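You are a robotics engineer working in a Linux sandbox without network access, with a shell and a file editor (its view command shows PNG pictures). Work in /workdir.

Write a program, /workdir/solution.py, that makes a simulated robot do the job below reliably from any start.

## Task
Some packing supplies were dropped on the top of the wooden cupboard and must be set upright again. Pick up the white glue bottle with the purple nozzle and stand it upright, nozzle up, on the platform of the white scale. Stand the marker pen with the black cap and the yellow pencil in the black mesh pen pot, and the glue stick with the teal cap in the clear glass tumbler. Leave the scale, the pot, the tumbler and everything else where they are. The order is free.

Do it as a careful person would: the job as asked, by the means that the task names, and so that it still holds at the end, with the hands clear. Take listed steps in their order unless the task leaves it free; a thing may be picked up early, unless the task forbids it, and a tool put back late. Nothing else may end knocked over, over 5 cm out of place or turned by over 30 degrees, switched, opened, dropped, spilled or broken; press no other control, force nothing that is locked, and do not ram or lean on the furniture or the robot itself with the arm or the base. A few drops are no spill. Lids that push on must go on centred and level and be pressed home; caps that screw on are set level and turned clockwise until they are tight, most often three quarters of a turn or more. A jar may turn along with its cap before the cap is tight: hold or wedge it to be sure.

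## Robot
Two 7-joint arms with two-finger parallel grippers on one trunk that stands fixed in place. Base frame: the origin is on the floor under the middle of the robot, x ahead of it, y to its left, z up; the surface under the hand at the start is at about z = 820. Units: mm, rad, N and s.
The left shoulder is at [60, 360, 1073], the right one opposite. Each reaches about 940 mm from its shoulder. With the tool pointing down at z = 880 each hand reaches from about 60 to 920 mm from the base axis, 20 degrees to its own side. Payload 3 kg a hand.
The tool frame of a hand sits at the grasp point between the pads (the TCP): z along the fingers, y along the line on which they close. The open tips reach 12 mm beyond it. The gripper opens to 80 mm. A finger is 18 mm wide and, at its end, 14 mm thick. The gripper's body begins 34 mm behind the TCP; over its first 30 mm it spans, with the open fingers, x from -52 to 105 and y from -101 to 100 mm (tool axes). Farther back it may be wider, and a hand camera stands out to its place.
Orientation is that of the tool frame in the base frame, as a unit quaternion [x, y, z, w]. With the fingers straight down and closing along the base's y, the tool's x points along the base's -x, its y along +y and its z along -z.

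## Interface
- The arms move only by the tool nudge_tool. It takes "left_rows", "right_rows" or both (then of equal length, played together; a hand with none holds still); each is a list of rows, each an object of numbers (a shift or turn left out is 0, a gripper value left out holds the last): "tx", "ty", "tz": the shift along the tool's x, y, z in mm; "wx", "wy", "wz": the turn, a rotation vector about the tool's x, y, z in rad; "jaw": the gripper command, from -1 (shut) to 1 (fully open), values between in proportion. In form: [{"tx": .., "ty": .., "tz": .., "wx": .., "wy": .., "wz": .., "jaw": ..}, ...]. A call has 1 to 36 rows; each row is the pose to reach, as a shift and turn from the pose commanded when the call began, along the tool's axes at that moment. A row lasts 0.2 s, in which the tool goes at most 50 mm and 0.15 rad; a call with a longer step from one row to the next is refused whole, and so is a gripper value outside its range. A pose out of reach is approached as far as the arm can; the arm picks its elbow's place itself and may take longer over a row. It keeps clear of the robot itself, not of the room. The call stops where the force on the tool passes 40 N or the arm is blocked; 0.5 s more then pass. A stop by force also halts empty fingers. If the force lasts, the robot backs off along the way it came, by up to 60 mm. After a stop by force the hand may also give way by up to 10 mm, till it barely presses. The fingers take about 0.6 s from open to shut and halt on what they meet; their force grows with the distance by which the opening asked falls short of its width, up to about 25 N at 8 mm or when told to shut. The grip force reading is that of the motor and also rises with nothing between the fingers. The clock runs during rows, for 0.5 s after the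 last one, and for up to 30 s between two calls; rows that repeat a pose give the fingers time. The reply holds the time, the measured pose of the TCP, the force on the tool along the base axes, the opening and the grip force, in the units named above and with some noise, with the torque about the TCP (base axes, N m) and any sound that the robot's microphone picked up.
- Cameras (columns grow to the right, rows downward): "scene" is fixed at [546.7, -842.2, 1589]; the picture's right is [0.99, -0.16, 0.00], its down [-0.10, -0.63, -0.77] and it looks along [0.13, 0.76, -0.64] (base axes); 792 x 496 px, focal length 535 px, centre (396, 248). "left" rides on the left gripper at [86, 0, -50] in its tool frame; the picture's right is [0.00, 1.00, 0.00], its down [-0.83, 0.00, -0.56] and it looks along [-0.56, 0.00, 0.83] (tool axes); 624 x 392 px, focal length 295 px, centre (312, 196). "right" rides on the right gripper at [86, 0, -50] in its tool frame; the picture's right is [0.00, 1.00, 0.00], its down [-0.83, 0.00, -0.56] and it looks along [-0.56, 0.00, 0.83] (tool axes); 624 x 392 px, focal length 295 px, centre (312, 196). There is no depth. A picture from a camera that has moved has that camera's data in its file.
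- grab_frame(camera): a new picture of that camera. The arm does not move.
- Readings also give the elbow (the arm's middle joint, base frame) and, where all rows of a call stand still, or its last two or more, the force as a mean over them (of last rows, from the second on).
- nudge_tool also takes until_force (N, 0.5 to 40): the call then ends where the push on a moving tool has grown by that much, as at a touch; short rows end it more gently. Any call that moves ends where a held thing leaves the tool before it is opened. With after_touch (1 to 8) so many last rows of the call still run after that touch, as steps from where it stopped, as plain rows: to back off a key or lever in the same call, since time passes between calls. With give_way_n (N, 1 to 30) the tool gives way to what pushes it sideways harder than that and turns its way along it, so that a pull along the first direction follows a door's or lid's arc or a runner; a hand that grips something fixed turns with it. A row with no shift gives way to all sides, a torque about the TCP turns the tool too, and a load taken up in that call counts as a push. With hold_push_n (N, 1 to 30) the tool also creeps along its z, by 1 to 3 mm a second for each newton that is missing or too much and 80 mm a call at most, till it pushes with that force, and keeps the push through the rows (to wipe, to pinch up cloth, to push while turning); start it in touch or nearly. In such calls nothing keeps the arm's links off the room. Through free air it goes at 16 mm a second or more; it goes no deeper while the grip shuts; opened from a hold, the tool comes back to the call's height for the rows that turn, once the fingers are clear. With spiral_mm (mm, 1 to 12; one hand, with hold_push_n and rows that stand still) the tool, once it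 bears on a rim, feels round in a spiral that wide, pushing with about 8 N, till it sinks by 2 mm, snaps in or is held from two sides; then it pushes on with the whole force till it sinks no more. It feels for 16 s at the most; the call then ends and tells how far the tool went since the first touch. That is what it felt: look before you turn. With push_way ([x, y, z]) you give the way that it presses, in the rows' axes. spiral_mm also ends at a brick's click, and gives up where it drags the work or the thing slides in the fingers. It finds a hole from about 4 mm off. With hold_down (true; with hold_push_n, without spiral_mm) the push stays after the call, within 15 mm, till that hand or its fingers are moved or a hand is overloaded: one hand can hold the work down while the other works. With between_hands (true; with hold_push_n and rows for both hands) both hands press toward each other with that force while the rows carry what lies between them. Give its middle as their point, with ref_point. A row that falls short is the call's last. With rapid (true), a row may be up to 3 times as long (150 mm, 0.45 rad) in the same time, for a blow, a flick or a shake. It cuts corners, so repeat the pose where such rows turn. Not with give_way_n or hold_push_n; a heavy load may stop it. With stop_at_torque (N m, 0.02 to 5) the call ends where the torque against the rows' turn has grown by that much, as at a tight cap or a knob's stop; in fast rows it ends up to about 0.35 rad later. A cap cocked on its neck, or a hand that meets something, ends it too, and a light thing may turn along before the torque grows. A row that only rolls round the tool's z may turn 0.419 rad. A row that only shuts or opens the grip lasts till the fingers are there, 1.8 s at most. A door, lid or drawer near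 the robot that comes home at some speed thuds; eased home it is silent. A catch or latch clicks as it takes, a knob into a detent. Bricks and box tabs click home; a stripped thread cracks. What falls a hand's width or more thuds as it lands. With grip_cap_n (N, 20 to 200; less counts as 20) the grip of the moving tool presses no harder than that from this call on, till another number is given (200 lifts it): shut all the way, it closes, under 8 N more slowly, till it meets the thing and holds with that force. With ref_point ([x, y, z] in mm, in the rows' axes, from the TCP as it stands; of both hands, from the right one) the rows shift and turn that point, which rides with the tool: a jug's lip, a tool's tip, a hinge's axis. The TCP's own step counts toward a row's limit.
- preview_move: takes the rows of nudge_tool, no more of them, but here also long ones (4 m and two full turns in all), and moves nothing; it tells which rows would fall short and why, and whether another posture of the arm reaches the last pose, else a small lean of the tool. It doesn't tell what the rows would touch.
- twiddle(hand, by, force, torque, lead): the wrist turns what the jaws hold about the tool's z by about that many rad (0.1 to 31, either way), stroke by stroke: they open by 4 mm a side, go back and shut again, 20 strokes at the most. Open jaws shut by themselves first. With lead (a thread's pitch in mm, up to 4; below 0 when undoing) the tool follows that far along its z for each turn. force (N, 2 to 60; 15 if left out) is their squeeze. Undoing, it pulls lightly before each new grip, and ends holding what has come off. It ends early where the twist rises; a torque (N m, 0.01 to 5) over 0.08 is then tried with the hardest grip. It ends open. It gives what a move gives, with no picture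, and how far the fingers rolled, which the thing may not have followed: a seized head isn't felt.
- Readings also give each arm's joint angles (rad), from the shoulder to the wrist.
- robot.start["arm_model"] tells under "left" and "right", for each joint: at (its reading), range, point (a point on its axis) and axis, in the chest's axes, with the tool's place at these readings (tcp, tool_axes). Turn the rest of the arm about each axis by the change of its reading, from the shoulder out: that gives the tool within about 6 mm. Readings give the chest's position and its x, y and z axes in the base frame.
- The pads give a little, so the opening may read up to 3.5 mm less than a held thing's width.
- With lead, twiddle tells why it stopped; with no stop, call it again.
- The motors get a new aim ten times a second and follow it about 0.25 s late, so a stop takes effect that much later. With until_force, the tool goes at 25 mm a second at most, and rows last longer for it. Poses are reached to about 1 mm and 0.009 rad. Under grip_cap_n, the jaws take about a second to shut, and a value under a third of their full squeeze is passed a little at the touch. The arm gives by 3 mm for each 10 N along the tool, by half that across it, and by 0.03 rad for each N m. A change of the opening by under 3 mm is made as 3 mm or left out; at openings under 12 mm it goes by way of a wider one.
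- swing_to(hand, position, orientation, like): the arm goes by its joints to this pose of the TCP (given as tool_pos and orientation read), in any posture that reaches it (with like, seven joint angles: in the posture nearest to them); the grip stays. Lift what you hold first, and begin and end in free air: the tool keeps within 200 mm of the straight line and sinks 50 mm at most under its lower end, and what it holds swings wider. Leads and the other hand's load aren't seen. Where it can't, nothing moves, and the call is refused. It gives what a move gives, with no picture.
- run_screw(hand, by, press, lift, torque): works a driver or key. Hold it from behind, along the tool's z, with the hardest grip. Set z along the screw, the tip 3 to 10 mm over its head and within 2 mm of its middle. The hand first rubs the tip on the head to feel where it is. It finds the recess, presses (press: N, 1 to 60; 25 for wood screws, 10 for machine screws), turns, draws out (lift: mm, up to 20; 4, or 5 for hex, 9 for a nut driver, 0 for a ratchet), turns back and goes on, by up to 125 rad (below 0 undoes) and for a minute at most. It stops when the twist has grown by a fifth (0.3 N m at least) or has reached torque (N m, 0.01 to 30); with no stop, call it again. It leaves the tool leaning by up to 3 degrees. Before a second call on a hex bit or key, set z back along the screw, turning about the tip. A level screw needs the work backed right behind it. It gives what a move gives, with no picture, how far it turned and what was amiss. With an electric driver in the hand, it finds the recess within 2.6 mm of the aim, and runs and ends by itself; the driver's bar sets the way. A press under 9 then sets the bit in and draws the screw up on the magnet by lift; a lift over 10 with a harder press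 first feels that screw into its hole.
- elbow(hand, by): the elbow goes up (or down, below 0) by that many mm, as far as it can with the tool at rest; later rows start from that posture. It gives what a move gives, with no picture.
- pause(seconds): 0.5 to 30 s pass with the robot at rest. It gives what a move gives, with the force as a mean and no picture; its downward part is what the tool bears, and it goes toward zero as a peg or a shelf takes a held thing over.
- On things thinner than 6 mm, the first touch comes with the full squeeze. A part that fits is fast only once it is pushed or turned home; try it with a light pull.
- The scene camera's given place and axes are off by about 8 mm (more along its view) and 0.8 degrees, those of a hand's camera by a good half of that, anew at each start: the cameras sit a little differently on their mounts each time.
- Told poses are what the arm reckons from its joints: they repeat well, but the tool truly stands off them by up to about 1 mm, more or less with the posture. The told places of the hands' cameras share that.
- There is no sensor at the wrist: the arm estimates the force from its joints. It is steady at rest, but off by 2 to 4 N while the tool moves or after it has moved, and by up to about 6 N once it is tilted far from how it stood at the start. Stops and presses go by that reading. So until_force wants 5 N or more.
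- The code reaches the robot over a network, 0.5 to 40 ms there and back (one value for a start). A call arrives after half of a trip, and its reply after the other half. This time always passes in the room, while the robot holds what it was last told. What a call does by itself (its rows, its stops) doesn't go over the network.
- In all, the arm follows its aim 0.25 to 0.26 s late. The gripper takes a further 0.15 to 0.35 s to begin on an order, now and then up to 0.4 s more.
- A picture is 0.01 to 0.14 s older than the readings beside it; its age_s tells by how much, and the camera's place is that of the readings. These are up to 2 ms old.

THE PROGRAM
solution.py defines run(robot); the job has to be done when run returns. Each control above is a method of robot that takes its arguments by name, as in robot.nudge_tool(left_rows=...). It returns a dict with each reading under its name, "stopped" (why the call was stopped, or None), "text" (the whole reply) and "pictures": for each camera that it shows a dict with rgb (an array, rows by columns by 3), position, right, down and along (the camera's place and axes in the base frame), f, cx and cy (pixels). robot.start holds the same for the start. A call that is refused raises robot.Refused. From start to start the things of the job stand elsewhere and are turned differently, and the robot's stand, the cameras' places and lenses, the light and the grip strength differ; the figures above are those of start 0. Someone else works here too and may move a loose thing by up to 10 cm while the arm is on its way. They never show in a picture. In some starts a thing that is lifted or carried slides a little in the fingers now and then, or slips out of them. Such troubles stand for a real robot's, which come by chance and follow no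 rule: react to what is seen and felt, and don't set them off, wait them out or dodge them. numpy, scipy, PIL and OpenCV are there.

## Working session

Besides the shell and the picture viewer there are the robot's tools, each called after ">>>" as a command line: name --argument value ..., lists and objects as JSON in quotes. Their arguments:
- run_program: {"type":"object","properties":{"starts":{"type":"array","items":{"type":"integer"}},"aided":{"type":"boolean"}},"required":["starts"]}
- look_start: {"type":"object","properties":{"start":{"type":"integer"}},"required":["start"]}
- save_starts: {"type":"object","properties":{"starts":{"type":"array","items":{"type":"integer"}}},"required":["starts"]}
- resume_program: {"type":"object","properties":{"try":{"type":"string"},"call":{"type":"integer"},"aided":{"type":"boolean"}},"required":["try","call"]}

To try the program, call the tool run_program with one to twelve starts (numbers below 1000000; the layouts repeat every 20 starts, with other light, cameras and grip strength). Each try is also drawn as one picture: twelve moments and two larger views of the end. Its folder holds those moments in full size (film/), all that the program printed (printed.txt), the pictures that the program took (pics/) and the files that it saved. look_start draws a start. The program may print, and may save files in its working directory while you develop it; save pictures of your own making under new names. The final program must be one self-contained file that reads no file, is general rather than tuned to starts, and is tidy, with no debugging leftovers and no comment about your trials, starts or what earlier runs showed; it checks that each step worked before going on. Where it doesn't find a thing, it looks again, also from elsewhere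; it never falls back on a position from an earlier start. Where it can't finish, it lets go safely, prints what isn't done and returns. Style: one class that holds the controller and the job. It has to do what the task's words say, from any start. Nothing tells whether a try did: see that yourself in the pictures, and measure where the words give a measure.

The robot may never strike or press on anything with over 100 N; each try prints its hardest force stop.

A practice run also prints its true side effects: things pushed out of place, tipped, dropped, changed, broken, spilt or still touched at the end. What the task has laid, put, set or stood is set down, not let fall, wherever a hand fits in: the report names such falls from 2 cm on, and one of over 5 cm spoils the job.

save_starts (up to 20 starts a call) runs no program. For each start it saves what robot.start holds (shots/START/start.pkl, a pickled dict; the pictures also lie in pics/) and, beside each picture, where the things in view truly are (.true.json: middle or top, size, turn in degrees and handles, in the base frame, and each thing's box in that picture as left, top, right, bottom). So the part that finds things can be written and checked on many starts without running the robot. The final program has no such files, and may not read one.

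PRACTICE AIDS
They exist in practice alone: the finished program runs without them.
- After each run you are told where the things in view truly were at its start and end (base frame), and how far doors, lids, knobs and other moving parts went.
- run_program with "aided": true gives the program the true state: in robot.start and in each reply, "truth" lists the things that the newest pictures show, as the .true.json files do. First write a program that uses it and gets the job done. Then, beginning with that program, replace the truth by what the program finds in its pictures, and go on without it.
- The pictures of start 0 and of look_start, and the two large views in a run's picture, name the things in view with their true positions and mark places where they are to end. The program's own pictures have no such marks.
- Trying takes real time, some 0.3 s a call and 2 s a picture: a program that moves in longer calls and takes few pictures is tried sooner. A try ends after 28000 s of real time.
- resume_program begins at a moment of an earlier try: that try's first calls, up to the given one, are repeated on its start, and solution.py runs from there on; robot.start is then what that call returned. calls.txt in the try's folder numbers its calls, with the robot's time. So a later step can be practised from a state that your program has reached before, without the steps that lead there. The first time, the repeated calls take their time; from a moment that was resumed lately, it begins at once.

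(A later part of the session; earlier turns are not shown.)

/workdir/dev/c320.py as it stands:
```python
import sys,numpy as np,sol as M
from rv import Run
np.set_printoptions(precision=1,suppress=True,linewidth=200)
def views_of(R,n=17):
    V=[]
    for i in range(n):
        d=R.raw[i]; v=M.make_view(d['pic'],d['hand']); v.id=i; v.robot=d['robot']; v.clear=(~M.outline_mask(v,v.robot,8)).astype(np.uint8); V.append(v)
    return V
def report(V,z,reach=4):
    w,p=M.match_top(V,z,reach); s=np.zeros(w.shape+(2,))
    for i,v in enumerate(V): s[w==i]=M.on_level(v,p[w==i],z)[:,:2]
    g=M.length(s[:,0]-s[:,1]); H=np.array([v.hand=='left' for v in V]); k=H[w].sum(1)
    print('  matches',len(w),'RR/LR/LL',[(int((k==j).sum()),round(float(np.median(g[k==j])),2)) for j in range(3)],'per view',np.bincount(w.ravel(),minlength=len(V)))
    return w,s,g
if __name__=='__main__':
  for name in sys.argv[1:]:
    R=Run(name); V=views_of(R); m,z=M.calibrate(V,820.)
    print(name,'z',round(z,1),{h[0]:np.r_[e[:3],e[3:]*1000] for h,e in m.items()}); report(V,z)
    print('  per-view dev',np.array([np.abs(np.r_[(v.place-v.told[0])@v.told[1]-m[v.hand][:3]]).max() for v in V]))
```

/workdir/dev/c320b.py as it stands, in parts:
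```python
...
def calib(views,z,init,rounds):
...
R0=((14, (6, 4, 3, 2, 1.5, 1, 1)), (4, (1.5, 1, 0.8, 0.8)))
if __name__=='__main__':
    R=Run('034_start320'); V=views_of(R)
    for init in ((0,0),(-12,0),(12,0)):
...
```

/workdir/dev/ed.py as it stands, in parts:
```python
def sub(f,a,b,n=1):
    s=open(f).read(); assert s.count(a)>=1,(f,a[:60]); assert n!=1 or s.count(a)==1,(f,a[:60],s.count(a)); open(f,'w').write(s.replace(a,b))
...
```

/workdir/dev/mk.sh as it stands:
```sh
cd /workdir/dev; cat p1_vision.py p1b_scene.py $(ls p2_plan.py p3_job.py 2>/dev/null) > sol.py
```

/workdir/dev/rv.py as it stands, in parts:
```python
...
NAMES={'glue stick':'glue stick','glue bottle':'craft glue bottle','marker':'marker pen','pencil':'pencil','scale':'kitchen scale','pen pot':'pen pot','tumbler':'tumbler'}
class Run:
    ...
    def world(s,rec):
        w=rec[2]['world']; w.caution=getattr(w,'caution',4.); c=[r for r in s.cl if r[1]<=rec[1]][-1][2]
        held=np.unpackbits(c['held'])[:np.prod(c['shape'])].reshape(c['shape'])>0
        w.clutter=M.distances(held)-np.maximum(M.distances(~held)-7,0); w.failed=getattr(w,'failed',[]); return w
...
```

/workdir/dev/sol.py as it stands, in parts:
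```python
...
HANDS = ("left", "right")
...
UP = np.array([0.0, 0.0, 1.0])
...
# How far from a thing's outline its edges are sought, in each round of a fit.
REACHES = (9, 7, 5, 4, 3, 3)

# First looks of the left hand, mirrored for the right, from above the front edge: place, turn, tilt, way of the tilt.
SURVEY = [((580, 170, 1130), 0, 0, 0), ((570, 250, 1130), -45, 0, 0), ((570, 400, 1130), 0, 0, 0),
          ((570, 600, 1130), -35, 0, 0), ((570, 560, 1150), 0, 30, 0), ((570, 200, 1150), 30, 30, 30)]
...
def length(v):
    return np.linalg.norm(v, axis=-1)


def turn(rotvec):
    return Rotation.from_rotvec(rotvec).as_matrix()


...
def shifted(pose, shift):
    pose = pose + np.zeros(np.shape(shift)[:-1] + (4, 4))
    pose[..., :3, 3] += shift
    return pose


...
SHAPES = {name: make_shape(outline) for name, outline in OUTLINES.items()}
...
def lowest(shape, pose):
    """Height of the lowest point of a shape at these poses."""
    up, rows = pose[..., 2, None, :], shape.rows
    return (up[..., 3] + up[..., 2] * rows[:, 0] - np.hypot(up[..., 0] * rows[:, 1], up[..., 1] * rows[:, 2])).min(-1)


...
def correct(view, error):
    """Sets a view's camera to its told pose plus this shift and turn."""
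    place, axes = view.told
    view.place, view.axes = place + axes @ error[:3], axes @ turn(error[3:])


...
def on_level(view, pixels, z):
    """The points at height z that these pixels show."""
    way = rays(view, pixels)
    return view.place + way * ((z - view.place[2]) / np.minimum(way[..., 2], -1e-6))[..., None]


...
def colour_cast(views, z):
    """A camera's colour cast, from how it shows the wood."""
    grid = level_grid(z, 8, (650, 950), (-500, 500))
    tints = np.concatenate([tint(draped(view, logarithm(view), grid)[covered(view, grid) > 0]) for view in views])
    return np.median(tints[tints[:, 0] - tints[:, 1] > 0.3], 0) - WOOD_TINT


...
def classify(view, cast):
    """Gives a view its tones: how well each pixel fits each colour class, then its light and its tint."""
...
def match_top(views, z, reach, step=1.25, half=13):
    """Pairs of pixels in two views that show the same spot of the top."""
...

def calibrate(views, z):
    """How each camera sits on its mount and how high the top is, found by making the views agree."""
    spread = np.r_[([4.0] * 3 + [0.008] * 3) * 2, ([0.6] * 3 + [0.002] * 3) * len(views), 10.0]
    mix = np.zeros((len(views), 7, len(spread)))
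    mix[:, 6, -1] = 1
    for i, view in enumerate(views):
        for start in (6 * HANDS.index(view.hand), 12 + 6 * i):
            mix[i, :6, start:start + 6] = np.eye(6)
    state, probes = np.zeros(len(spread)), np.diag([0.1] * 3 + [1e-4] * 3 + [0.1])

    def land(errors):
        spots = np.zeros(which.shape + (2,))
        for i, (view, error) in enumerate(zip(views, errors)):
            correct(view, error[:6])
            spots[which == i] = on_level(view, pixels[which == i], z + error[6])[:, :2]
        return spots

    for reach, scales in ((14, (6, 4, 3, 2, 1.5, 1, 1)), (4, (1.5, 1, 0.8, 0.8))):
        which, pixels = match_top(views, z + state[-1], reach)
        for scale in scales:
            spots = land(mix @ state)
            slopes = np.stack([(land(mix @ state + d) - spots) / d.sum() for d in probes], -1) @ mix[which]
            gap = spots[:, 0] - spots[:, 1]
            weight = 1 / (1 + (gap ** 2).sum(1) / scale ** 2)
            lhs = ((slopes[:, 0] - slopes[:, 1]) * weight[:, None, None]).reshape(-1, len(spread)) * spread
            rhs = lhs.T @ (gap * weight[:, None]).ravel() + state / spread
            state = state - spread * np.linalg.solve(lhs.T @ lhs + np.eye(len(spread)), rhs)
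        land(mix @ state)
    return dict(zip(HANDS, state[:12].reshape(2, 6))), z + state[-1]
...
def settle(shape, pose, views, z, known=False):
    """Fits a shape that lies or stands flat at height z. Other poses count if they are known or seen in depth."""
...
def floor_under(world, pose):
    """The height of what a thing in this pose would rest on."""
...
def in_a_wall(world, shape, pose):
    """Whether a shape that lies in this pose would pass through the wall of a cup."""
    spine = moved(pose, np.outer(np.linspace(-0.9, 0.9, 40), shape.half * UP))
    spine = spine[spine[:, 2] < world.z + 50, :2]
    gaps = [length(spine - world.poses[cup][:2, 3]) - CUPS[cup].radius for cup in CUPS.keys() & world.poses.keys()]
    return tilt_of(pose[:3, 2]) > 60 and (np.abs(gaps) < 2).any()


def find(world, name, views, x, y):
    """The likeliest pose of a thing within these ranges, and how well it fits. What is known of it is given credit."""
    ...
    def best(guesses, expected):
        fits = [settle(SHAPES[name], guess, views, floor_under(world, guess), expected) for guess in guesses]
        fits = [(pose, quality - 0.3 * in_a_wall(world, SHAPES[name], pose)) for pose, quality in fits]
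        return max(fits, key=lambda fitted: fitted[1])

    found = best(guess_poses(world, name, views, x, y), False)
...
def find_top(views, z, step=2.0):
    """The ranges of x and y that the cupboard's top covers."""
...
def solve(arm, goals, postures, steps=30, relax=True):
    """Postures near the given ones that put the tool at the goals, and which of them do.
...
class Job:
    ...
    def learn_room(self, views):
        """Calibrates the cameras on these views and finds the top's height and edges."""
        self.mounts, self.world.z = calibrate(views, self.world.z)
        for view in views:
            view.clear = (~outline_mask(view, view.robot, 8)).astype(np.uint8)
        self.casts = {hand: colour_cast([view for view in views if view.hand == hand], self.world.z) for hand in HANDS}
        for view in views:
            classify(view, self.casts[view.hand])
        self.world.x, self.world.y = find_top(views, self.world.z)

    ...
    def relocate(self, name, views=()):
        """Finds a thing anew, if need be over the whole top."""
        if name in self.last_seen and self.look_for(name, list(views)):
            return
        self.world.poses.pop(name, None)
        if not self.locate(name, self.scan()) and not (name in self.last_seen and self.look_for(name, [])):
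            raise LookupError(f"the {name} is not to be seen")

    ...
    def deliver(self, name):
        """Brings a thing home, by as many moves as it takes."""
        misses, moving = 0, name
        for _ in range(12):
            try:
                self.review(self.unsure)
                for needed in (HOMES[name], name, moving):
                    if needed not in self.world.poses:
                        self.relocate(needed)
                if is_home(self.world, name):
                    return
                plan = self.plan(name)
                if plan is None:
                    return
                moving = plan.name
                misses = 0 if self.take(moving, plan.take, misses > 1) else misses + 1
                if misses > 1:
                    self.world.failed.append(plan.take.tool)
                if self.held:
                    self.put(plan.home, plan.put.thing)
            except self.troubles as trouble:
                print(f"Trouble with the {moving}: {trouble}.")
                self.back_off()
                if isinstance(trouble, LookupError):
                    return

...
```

```bash
cd /workdir/dev; export OMP_NUM_THREADS=1; cat > c320c.py <<'EOF'
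from c320b import *
from scipy.optimize import least_squares
R=Run('034_start320'); V=views_of(R)
print([(v.id,v.hand[0],round(v.f,1),round(R.raw[v.id]['pic'].get('age_s',0),2)) for v in V]); print(R.raw[0]['pic'].keys(),V[0].mid,V[0].rgb.shape)
for init,rounds in (((0,0),((28,(10,8,6,4,3,2,1.5,1,1)),(14,(4,3,2,1.5,1,1)),(4,(1.5,1,.8,.8)))),((0,0),(R0[0],)*3+R0[1:])):
    s,z=calib(V,820.,init,rounds); print('z %.1f'%z,np.r_[s[:3],s[3:6]*1e3],np.r_[s[6:9],s[9:12]*1e3]); report(V,z)
# extended model on the left views alone, table height fixed
L=[v for v in V if v.hand=='left']; f0=L[0].f; mid0=L[0].mid.copy()
for v in L: M.correct(v,np.zeros(6))
w,p=M.match_top(L,820.,24); print('matches',len(w))
def gaps(x,use):
    x=x*use; s=np.zeros(w.shape+(2,))
    for i,v in enumerate(L):
        M.correct(v,np.r_[x[:3],x[3:6]/1e3]); q=(p[w==i]-mid0)/f0; q=q*(1+x[6]/100+x[7]/100*(q**2).sum(1,keepdims=True))
        s[w==i]=M.on_level(v,q*f0+mid0,820.)[:,:2]
    return s[:,0]-s[:,1]
for use in ([1]*6+[0,0],[1]*7+[0],[1]*8):
    x=np.zeros(8); use=np.array(use)
    for sc in (10,6,3,1.5,.7): x=least_squares(lambda x:np.r_[gaps(x,use).ravel(),x/30],x,loss='cauchy',f_scale=sc).x
    g=M.length(gaps(x,use)); print(x*use,'median %.2f'%np.median(g),'inliers',(g<.8).sum())
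EOF
python c320c.py 2>&1 | cut -c1-420
```

```text
[(0, 'l', 294.6, 0.08), (1, 'r', 294.6, 0.09), (2, 'l', 294.6, 0.09), (3, 'r', 294.6, 0.07), (4, 'l', 294.6, 0.09), (5, 'r', 294.6, 0.07), (6, 'l', 294.6, 0.08), (7, 'r', 294.6, 0.09), (8, 'l', 294.6, 0.08), (9, 'r', 294.6, 0.08), (10, 'l', 294.6, 0.09), (11, 'r', 294.6, 0.1), (12, 'r', 294.6, 0.08), (13, 'r', 294.6, 0.07), (14, 'l', 294.6, 0.07), (15, 'l', 294.6, 0.1), (16, 'l', 294.6, 0.08)]
dict_keys(['position', 'right', 'down', 'along', 'f', 'cx', 'cy', 'age_s', 'rgb']) [311.5 195.5] (392, 624, 3)
z 820.2 [  3.3   3.8  -7.  -10.2 -11.1   0.4] [ 5.6 -0.7  0.9  2.  -3.1 -4.3]
  matches 1616 RR/LR/LL [(568, 0.43), (327, 0.2), (721, 0.96)] per view [350 332 284 291 283 203 142  65 188  50 186 190 260  72 158  66 112]
z 821.3 [  5.5   3.7  -4.8  -5.4 -12.8  -1.5] [ 5.7 -0.   0.4  2.2 -2.6 -5.2]
  matches 1497 RR/LR/LL [(557, 0.43), (291, 0.28), (649, 1.75)] per view [322 316 313 282 210 201 155  64 181  44 130 191 238  69 138  57  83]
matches 1278
[  3.7   3.9  -6.9  -9.6 -11.4   1.4   0.    0. ] median 5.62 inliers 249
[  3.8   4.1  -4.1  -9.  -11.8   1.3   0.7   0. ] median 5.56 inliers 236
[  4.    4.2  -4.9  -8.8 -12.2   1.2   0.6  -0.2] median 5.52 inliers 229
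```

```bash
cd /workdir/dev; export OMP_NUM_THREADS=1
cat > c320d.py <<'EOF'
import sys,time,glob,os
from c320 import *
def calib(views,z,rounds,state=None):
    spread = np.r_[([4.0] * 3 + [0.008] * 3) * 2, ([0.6] * 3 + [0.002] * 3) * len(views), 10.0]
    mix = np.zeros((len(views), 7, len(spread))); mix[:, 6, -1] = 1
    for i, view in enumerate(views):
        for start in (6 * M.HANDS.index(view.hand), 12 + 6 * i): mix[i, :6, start:start + 6] = np.eye(6)
    s0=state; state, probes = np.zeros(len(spread)), np.diag([0.1] * 3 + [1e-4] * 3 + [0.1])
    if s0 is not None: state[:12]=s0
    def land(errors):
        spots = np.zeros(which.shape + (2,))
        for i, (view, error) in enumerate(zip(views, errors)):
            M.correct(view, error[:6]); spots[which == i] = M.on_level(view, pixels[which == i], z + error[6])[:, :2]
        return spots
    for reach, scales in rounds:
        which, pixels = M.match_top(views, z + state[-1], reach)
        for scale in scales:
            spots = land(mix @ state)
            slopes = np.stack([(land(mix @ state + d) - spots) / d.sum() for d in probes], -1) @ mix[which]
            gap = spots[:, 0] - spots[:, 1]; weight = 1 / (1 + (gap ** 2).sum(1) / scale ** 2)
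            lhs = ((slopes[:, 0] - slopes[:, 1]) * weight[:, None, None]).reshape(-1, len(spread)) * spread
            rhs = lhs.T @ (gap * weight[:, None]).ravel() + state / spread
            state = state - spread * np.linalg.solve(lhs.T @ lhs + np.eye(len(spread)), rhs)
        land(mix @ state)
    return state[:12],z+state[-1]
OLD=((14,(6,4,3,2,1.5,1,1)),(4,(1.5,1,.8,.8)))
WIDE=((28,tuple(np.geomspace(10,1,16))),(10,tuple(np.geomspace(3,.8,10))),(4,(1,.8,.8,.8)))
def pipeline(V,rounds,warm):
    for v in V: M.correct(v,np.zeros(6))
    m,z=calib(V[:12],820.,rounds)
    for v in V[12:]: M.correct(v,m.reshape(2,6)[M.HANDS.index(v.hand)])
    return calib(V,z,rounds,m if warm else None)
def marks(V): return np.array([M.on_level(v,np.array([[312.,150.]]),820.)[0] for v in V])
if __name__=='__main__':
  for name in sys.argv[1:]:
    R=Run(name); V=views_of(R); t=time.time(); m,z=pipeline(V,WIDE,True); dt=time.time()-t; ref=marks(V); line=f'{name} ref z{z:.1f} ({dt:.0f}s)'
    if '320' in name: print(m*np.tile([1,1,1,1e3,1e3,1e3],2)); report(V,z)
    for v in V: M.correct(v,m.reshape(2,6)[M.HANDS.index(v.hand)]); v.true=(v.place,v.axes)
    r=np.random.default_rng(int(name[-3:]))
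    for k in range(2):
        e=r.normal(size=(2,6))*np.array([2.5,2.5,5,.0045,.0045,.0045])*1.8
        for v in V:
            x=e[M.HANDS.index(v.hand)]; A=v.true[1]@M.turn(-x[3:]); v.told=(v.true[0]-A@x[:3],A)
        line+=' |'
        for tag,rounds,warm in (('old',OLD,False),('wide',WIDE,True)):
            _,zz=pipeline(V,rounds,warm); line+=f' {tag} dz{zz-z:+.1f} d{M.length(marks(V)-ref).max():.1f}'
    print(line,flush=True)
EOF
(timeout 570 python c320d.py 034_start320 026_start280 026_start282 026_start284 026_start286 026_start288 026_start290 > o1.txt 2>&1 & timeout 570 python c320d.py 026_start281 026_start283 026_start285 026_start287 026_start289 026_start291 031_start296 > o2.txt 2>&1; wait); cut -c1-220 o1.txt o2.txt
```

```text
[  2.9   3.6  -7.5 -11.5 -10.5   0.7   5.5  -0.9   0.8   1.1  -3.1  -4.5]
  matches 1609 RR/LR/LL [(569, 0.43), (318, 0.19), (722, 0.57)] per view [344 326 279 290 278 200 143  63 195  47 189 198 260  72 158  68 108]
034_start320 ref z820.4 (15s) | old dz+0.6 d0.6 wide dz+0.6 d1.0 | old dz+5.9 d13.4 wide dz+0.4 d0.6
026_start280 ref z820.2 (15s) | old dz+4.6 d14.9 wide dz-0.7 d1.0 | old dz+0.9 d1.1 wide dz+0.9 d1.1
026_start282 ref z820.9 (12s) | old dz-0.5 d0.9 wide dz-0.4 d0.7 | old dz+0.6 d0.9 wide dz+0.6 d0.9
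026_start284 ref z820.5 (14s) | old dz+0.4 d0.5 wide dz+0.4 d0.7 | old dz+0.5 d0.9 wide dz+0.5 d0.9
026_start286 ref z820.1 (12s) | old dz+0.9 d1.2 wide dz+1.0 d1.5 | old dz-0.1 d0.1 wide dz-0.1 d0.1
026_start288 ref z820.6 (15s) | old dz+0.2 d0.5 wide dz+0.1 d0.3 | old dz+0.4 d0.5 wide dz+0.2 d0.5
026_start290 ref z820.6 (14s) | old dz+0.2 d0.3 wide dz+0.1 d0.2 | old dz+0.4 d1.0 wide dz+0.5 d1.1
026_start281 ref z821.5 (15s) | old dz-0.7 d1.0 wide dz-0.6 d0.9 | old dz+0.3 d3.5 wide dz-0.9 d1.8
026_start283 ref z820.8 (13s) | old dz+0.2 d1.4 wide dz+0.5 d0.7 | old dz-0.4 d4.0 wide dz-0.7 d1.4
026_start285 ref z820.1 (17s) | old dz-0.7 d0.9 wide dz-0.7 d0.9 | old dz-0.9 d1.3 wide dz-0.9 d1.2
026_start287 ref z820.9 (13s) | old dz-0.1 d0.6 wide dz-0.2 d0.6 | old dz-0.6 d3.1 wide dz-1.1 d1.9
026_start289 ref z820.4 (13s) | old dz+3.9 d15.5 wide dz-0.5 d0.7 | old dz-1.3 d12.1 wide dz-0.4 d0.6
026_start291 ref z821.1 (13s) | old dz+0.0 d0.4 wide dz+0.0 d0.3 | old dz+0.0 d1.2 wide dz-0.0 d0.4
031_start296 ref z821.5 (14s) | old dz-0.0 d0.5 wide dz+0.0 d0.2 | old dz-0.5 d1.2 wide dz-0.4 d0.5
```

```bash
cd /workdir/dev; export OMP_NUM_THREADS=1; cat > e_cal.py <<'EOF'
from ed import *
sub('p1_vision.py','''def calibrate(views, z):
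    """How each camera sits on its mount and how high the top is, found by making the views agree."""
''','''def calibrate(views, mounts, z):
    """How each camera sits on its mount and how high the top is: these guesses, bettered till the views agree."""
''')
sub('p1_vision.py','''    state, probes = np.zeros(len(spread)), np.diag([0.1] * 3 + [1e-4] * 3 + [0.1])
''','''    state = np.r_[mounts["left"], mounts["right"], np.zeros(len(spread) - 12)]
    probes = np.diag([0.1] * 3 + [1e-4] * 3 + [0.1])
''')
sub('p1_vision.py','''    for reach, scales in ((14, (6, 4, 3, 2, 1.5, 1, 1)), (4, (1.5, 1, 0.8, 0.8))):
        which, pixels = match_top(views, z + state[-1], reach)
        for scale in scales:
''','''    for reach, *scales in CALIBRATION:
        which, pixels = match_top(views, z + state[-1], reach)
        for scale in np.geomspace(*scales):
''')
sub('p1_vision.py','''REACHES = (9, 7, 5, 4, 3, 3)
''','''REACHES = (9, 7, 5, 4, 3, 3)
# Rounds of the calibration: how many cells away a spot is sought, the misfit borne at first and at last, the steps.
CALIBRATION = ((28, 10, 1, 16), (10, 3, 0.8, 10), (4, 1, 0.8, 4))
''')
sub('p3_job.py','calibrate(views, self.world.z)','calibrate(views, self.mounts, self.world.z)')
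sub('p1b_scene.py','''        fits = [settle(SHAPES[name], guess, views, floor_under(world, guess), expected) for guess in guesses]
        fits = [(pose, quality - 0.3 * in_a_wall(world, SHAPES[name], pose)) for pose, quality in fits]
        return max(fits, key=lambda fitted: fitted[1])
''','''        shape = SHAPES[name]
        fits = [settle(shape, guess, views, floor_under(world, guess), expected) for guess in guesses]
        fits = [(pose, quality - 0.3 * in_a_wall(world, shape, pose)) for pose, quality in fits]
        pose, quality = max(fits, key=lambda fitted: fitted[1])
        return shifted(pose, max(world.z - lowest(shape, pose), 0) * UP), quality
''')
sub('p3_job.py','''                if plan is None:
                    return
''','''                if plan is None:
                    self.relocate(name)
                    return
''')
sub('p3_job.py','''        """Brings a thing home, by as many moves as it takes."""''','''        """Brings a thing home, by as many moves as it takes. If there is no way, it looks anew for the next round."""''')
EOF
python e_cal.py; sh mk.sh; awk 'length>120' sol.py | wc -l; diff bak/sol_032.py sol.py | grep -c '^>'
cat > c320e.py <<'EOF'
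from c320 import *
from rv import NAMES
for name in sys.argv[1:]:
    R=Run(name); V=views_of(R); m,z=M.calibrate(V[:12],dict.fromkeys(M.HANDS,np.zeros(6)),820.)
    for v in V[12:]: M.correct(v,m[v.hand])
    m,z=M.calibrate(V,m,z); casts={h:M.colour_cast([v for v in V if v.hand==h],z) for h in M.HANDS}
    for v in V: M.classify(v,casts[v.hand])
    x,y=M.find_top(V,z); W=M.Record(z=z,x=x,y=y,poses={}); T=R.raw[16]['truth']; print(name,'z %.1f'%z)
    for n in M.SURE:
        P,q=M.find(W,n,V,x,y); W.poses[n]=P; k=3 if n in M.SHAPES else 2
        print('  ',n,'q%.2f'%q,P[:k,3]-T[NAMES[n]]['centre'][:k])
EOF
(python c320e.py 034_start320 > o1.txt 2>&1 & python fake.py L0 L12 > o2.txt 2>&1; wait); cut -c1-200 o1.txt o2.txt
```

```text
0
16
034_start320 z 820.4
   pen pot q0.53 [-1.8 -0.5]
   tumbler q0.68 [-1.2  0. ]
   scale q0.89 [-2.  2.]
   glue stick q0.78 [-2.1  0.7  0.9]
   glue bottle q0.86 [-1.9 -0.6  0.4]
   marker q0.83 [-1.6  0.1 -0. ]
   pencil q0.84 [-0.7  0.8  0.2]
L0 ok 46s  stick:l6s |  stick:r2H | bottle:r31H | marker:l4s | marker:r3H | pencil:r3H
L12 ok 43s bottle:r5H |  stick:l2s |  stick:r2H | marker:l2s | marker:r4H | pencil:r3H
```

```bash
cd /workdir/dev; cp sol.py bak/sol_035.py; for f in p1_vision p1b_scene p2_plan p3_job; do cp $f.py bak/${f}_035.py; done; cp sol.py ../solution.py
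```

```text
(no output)
```

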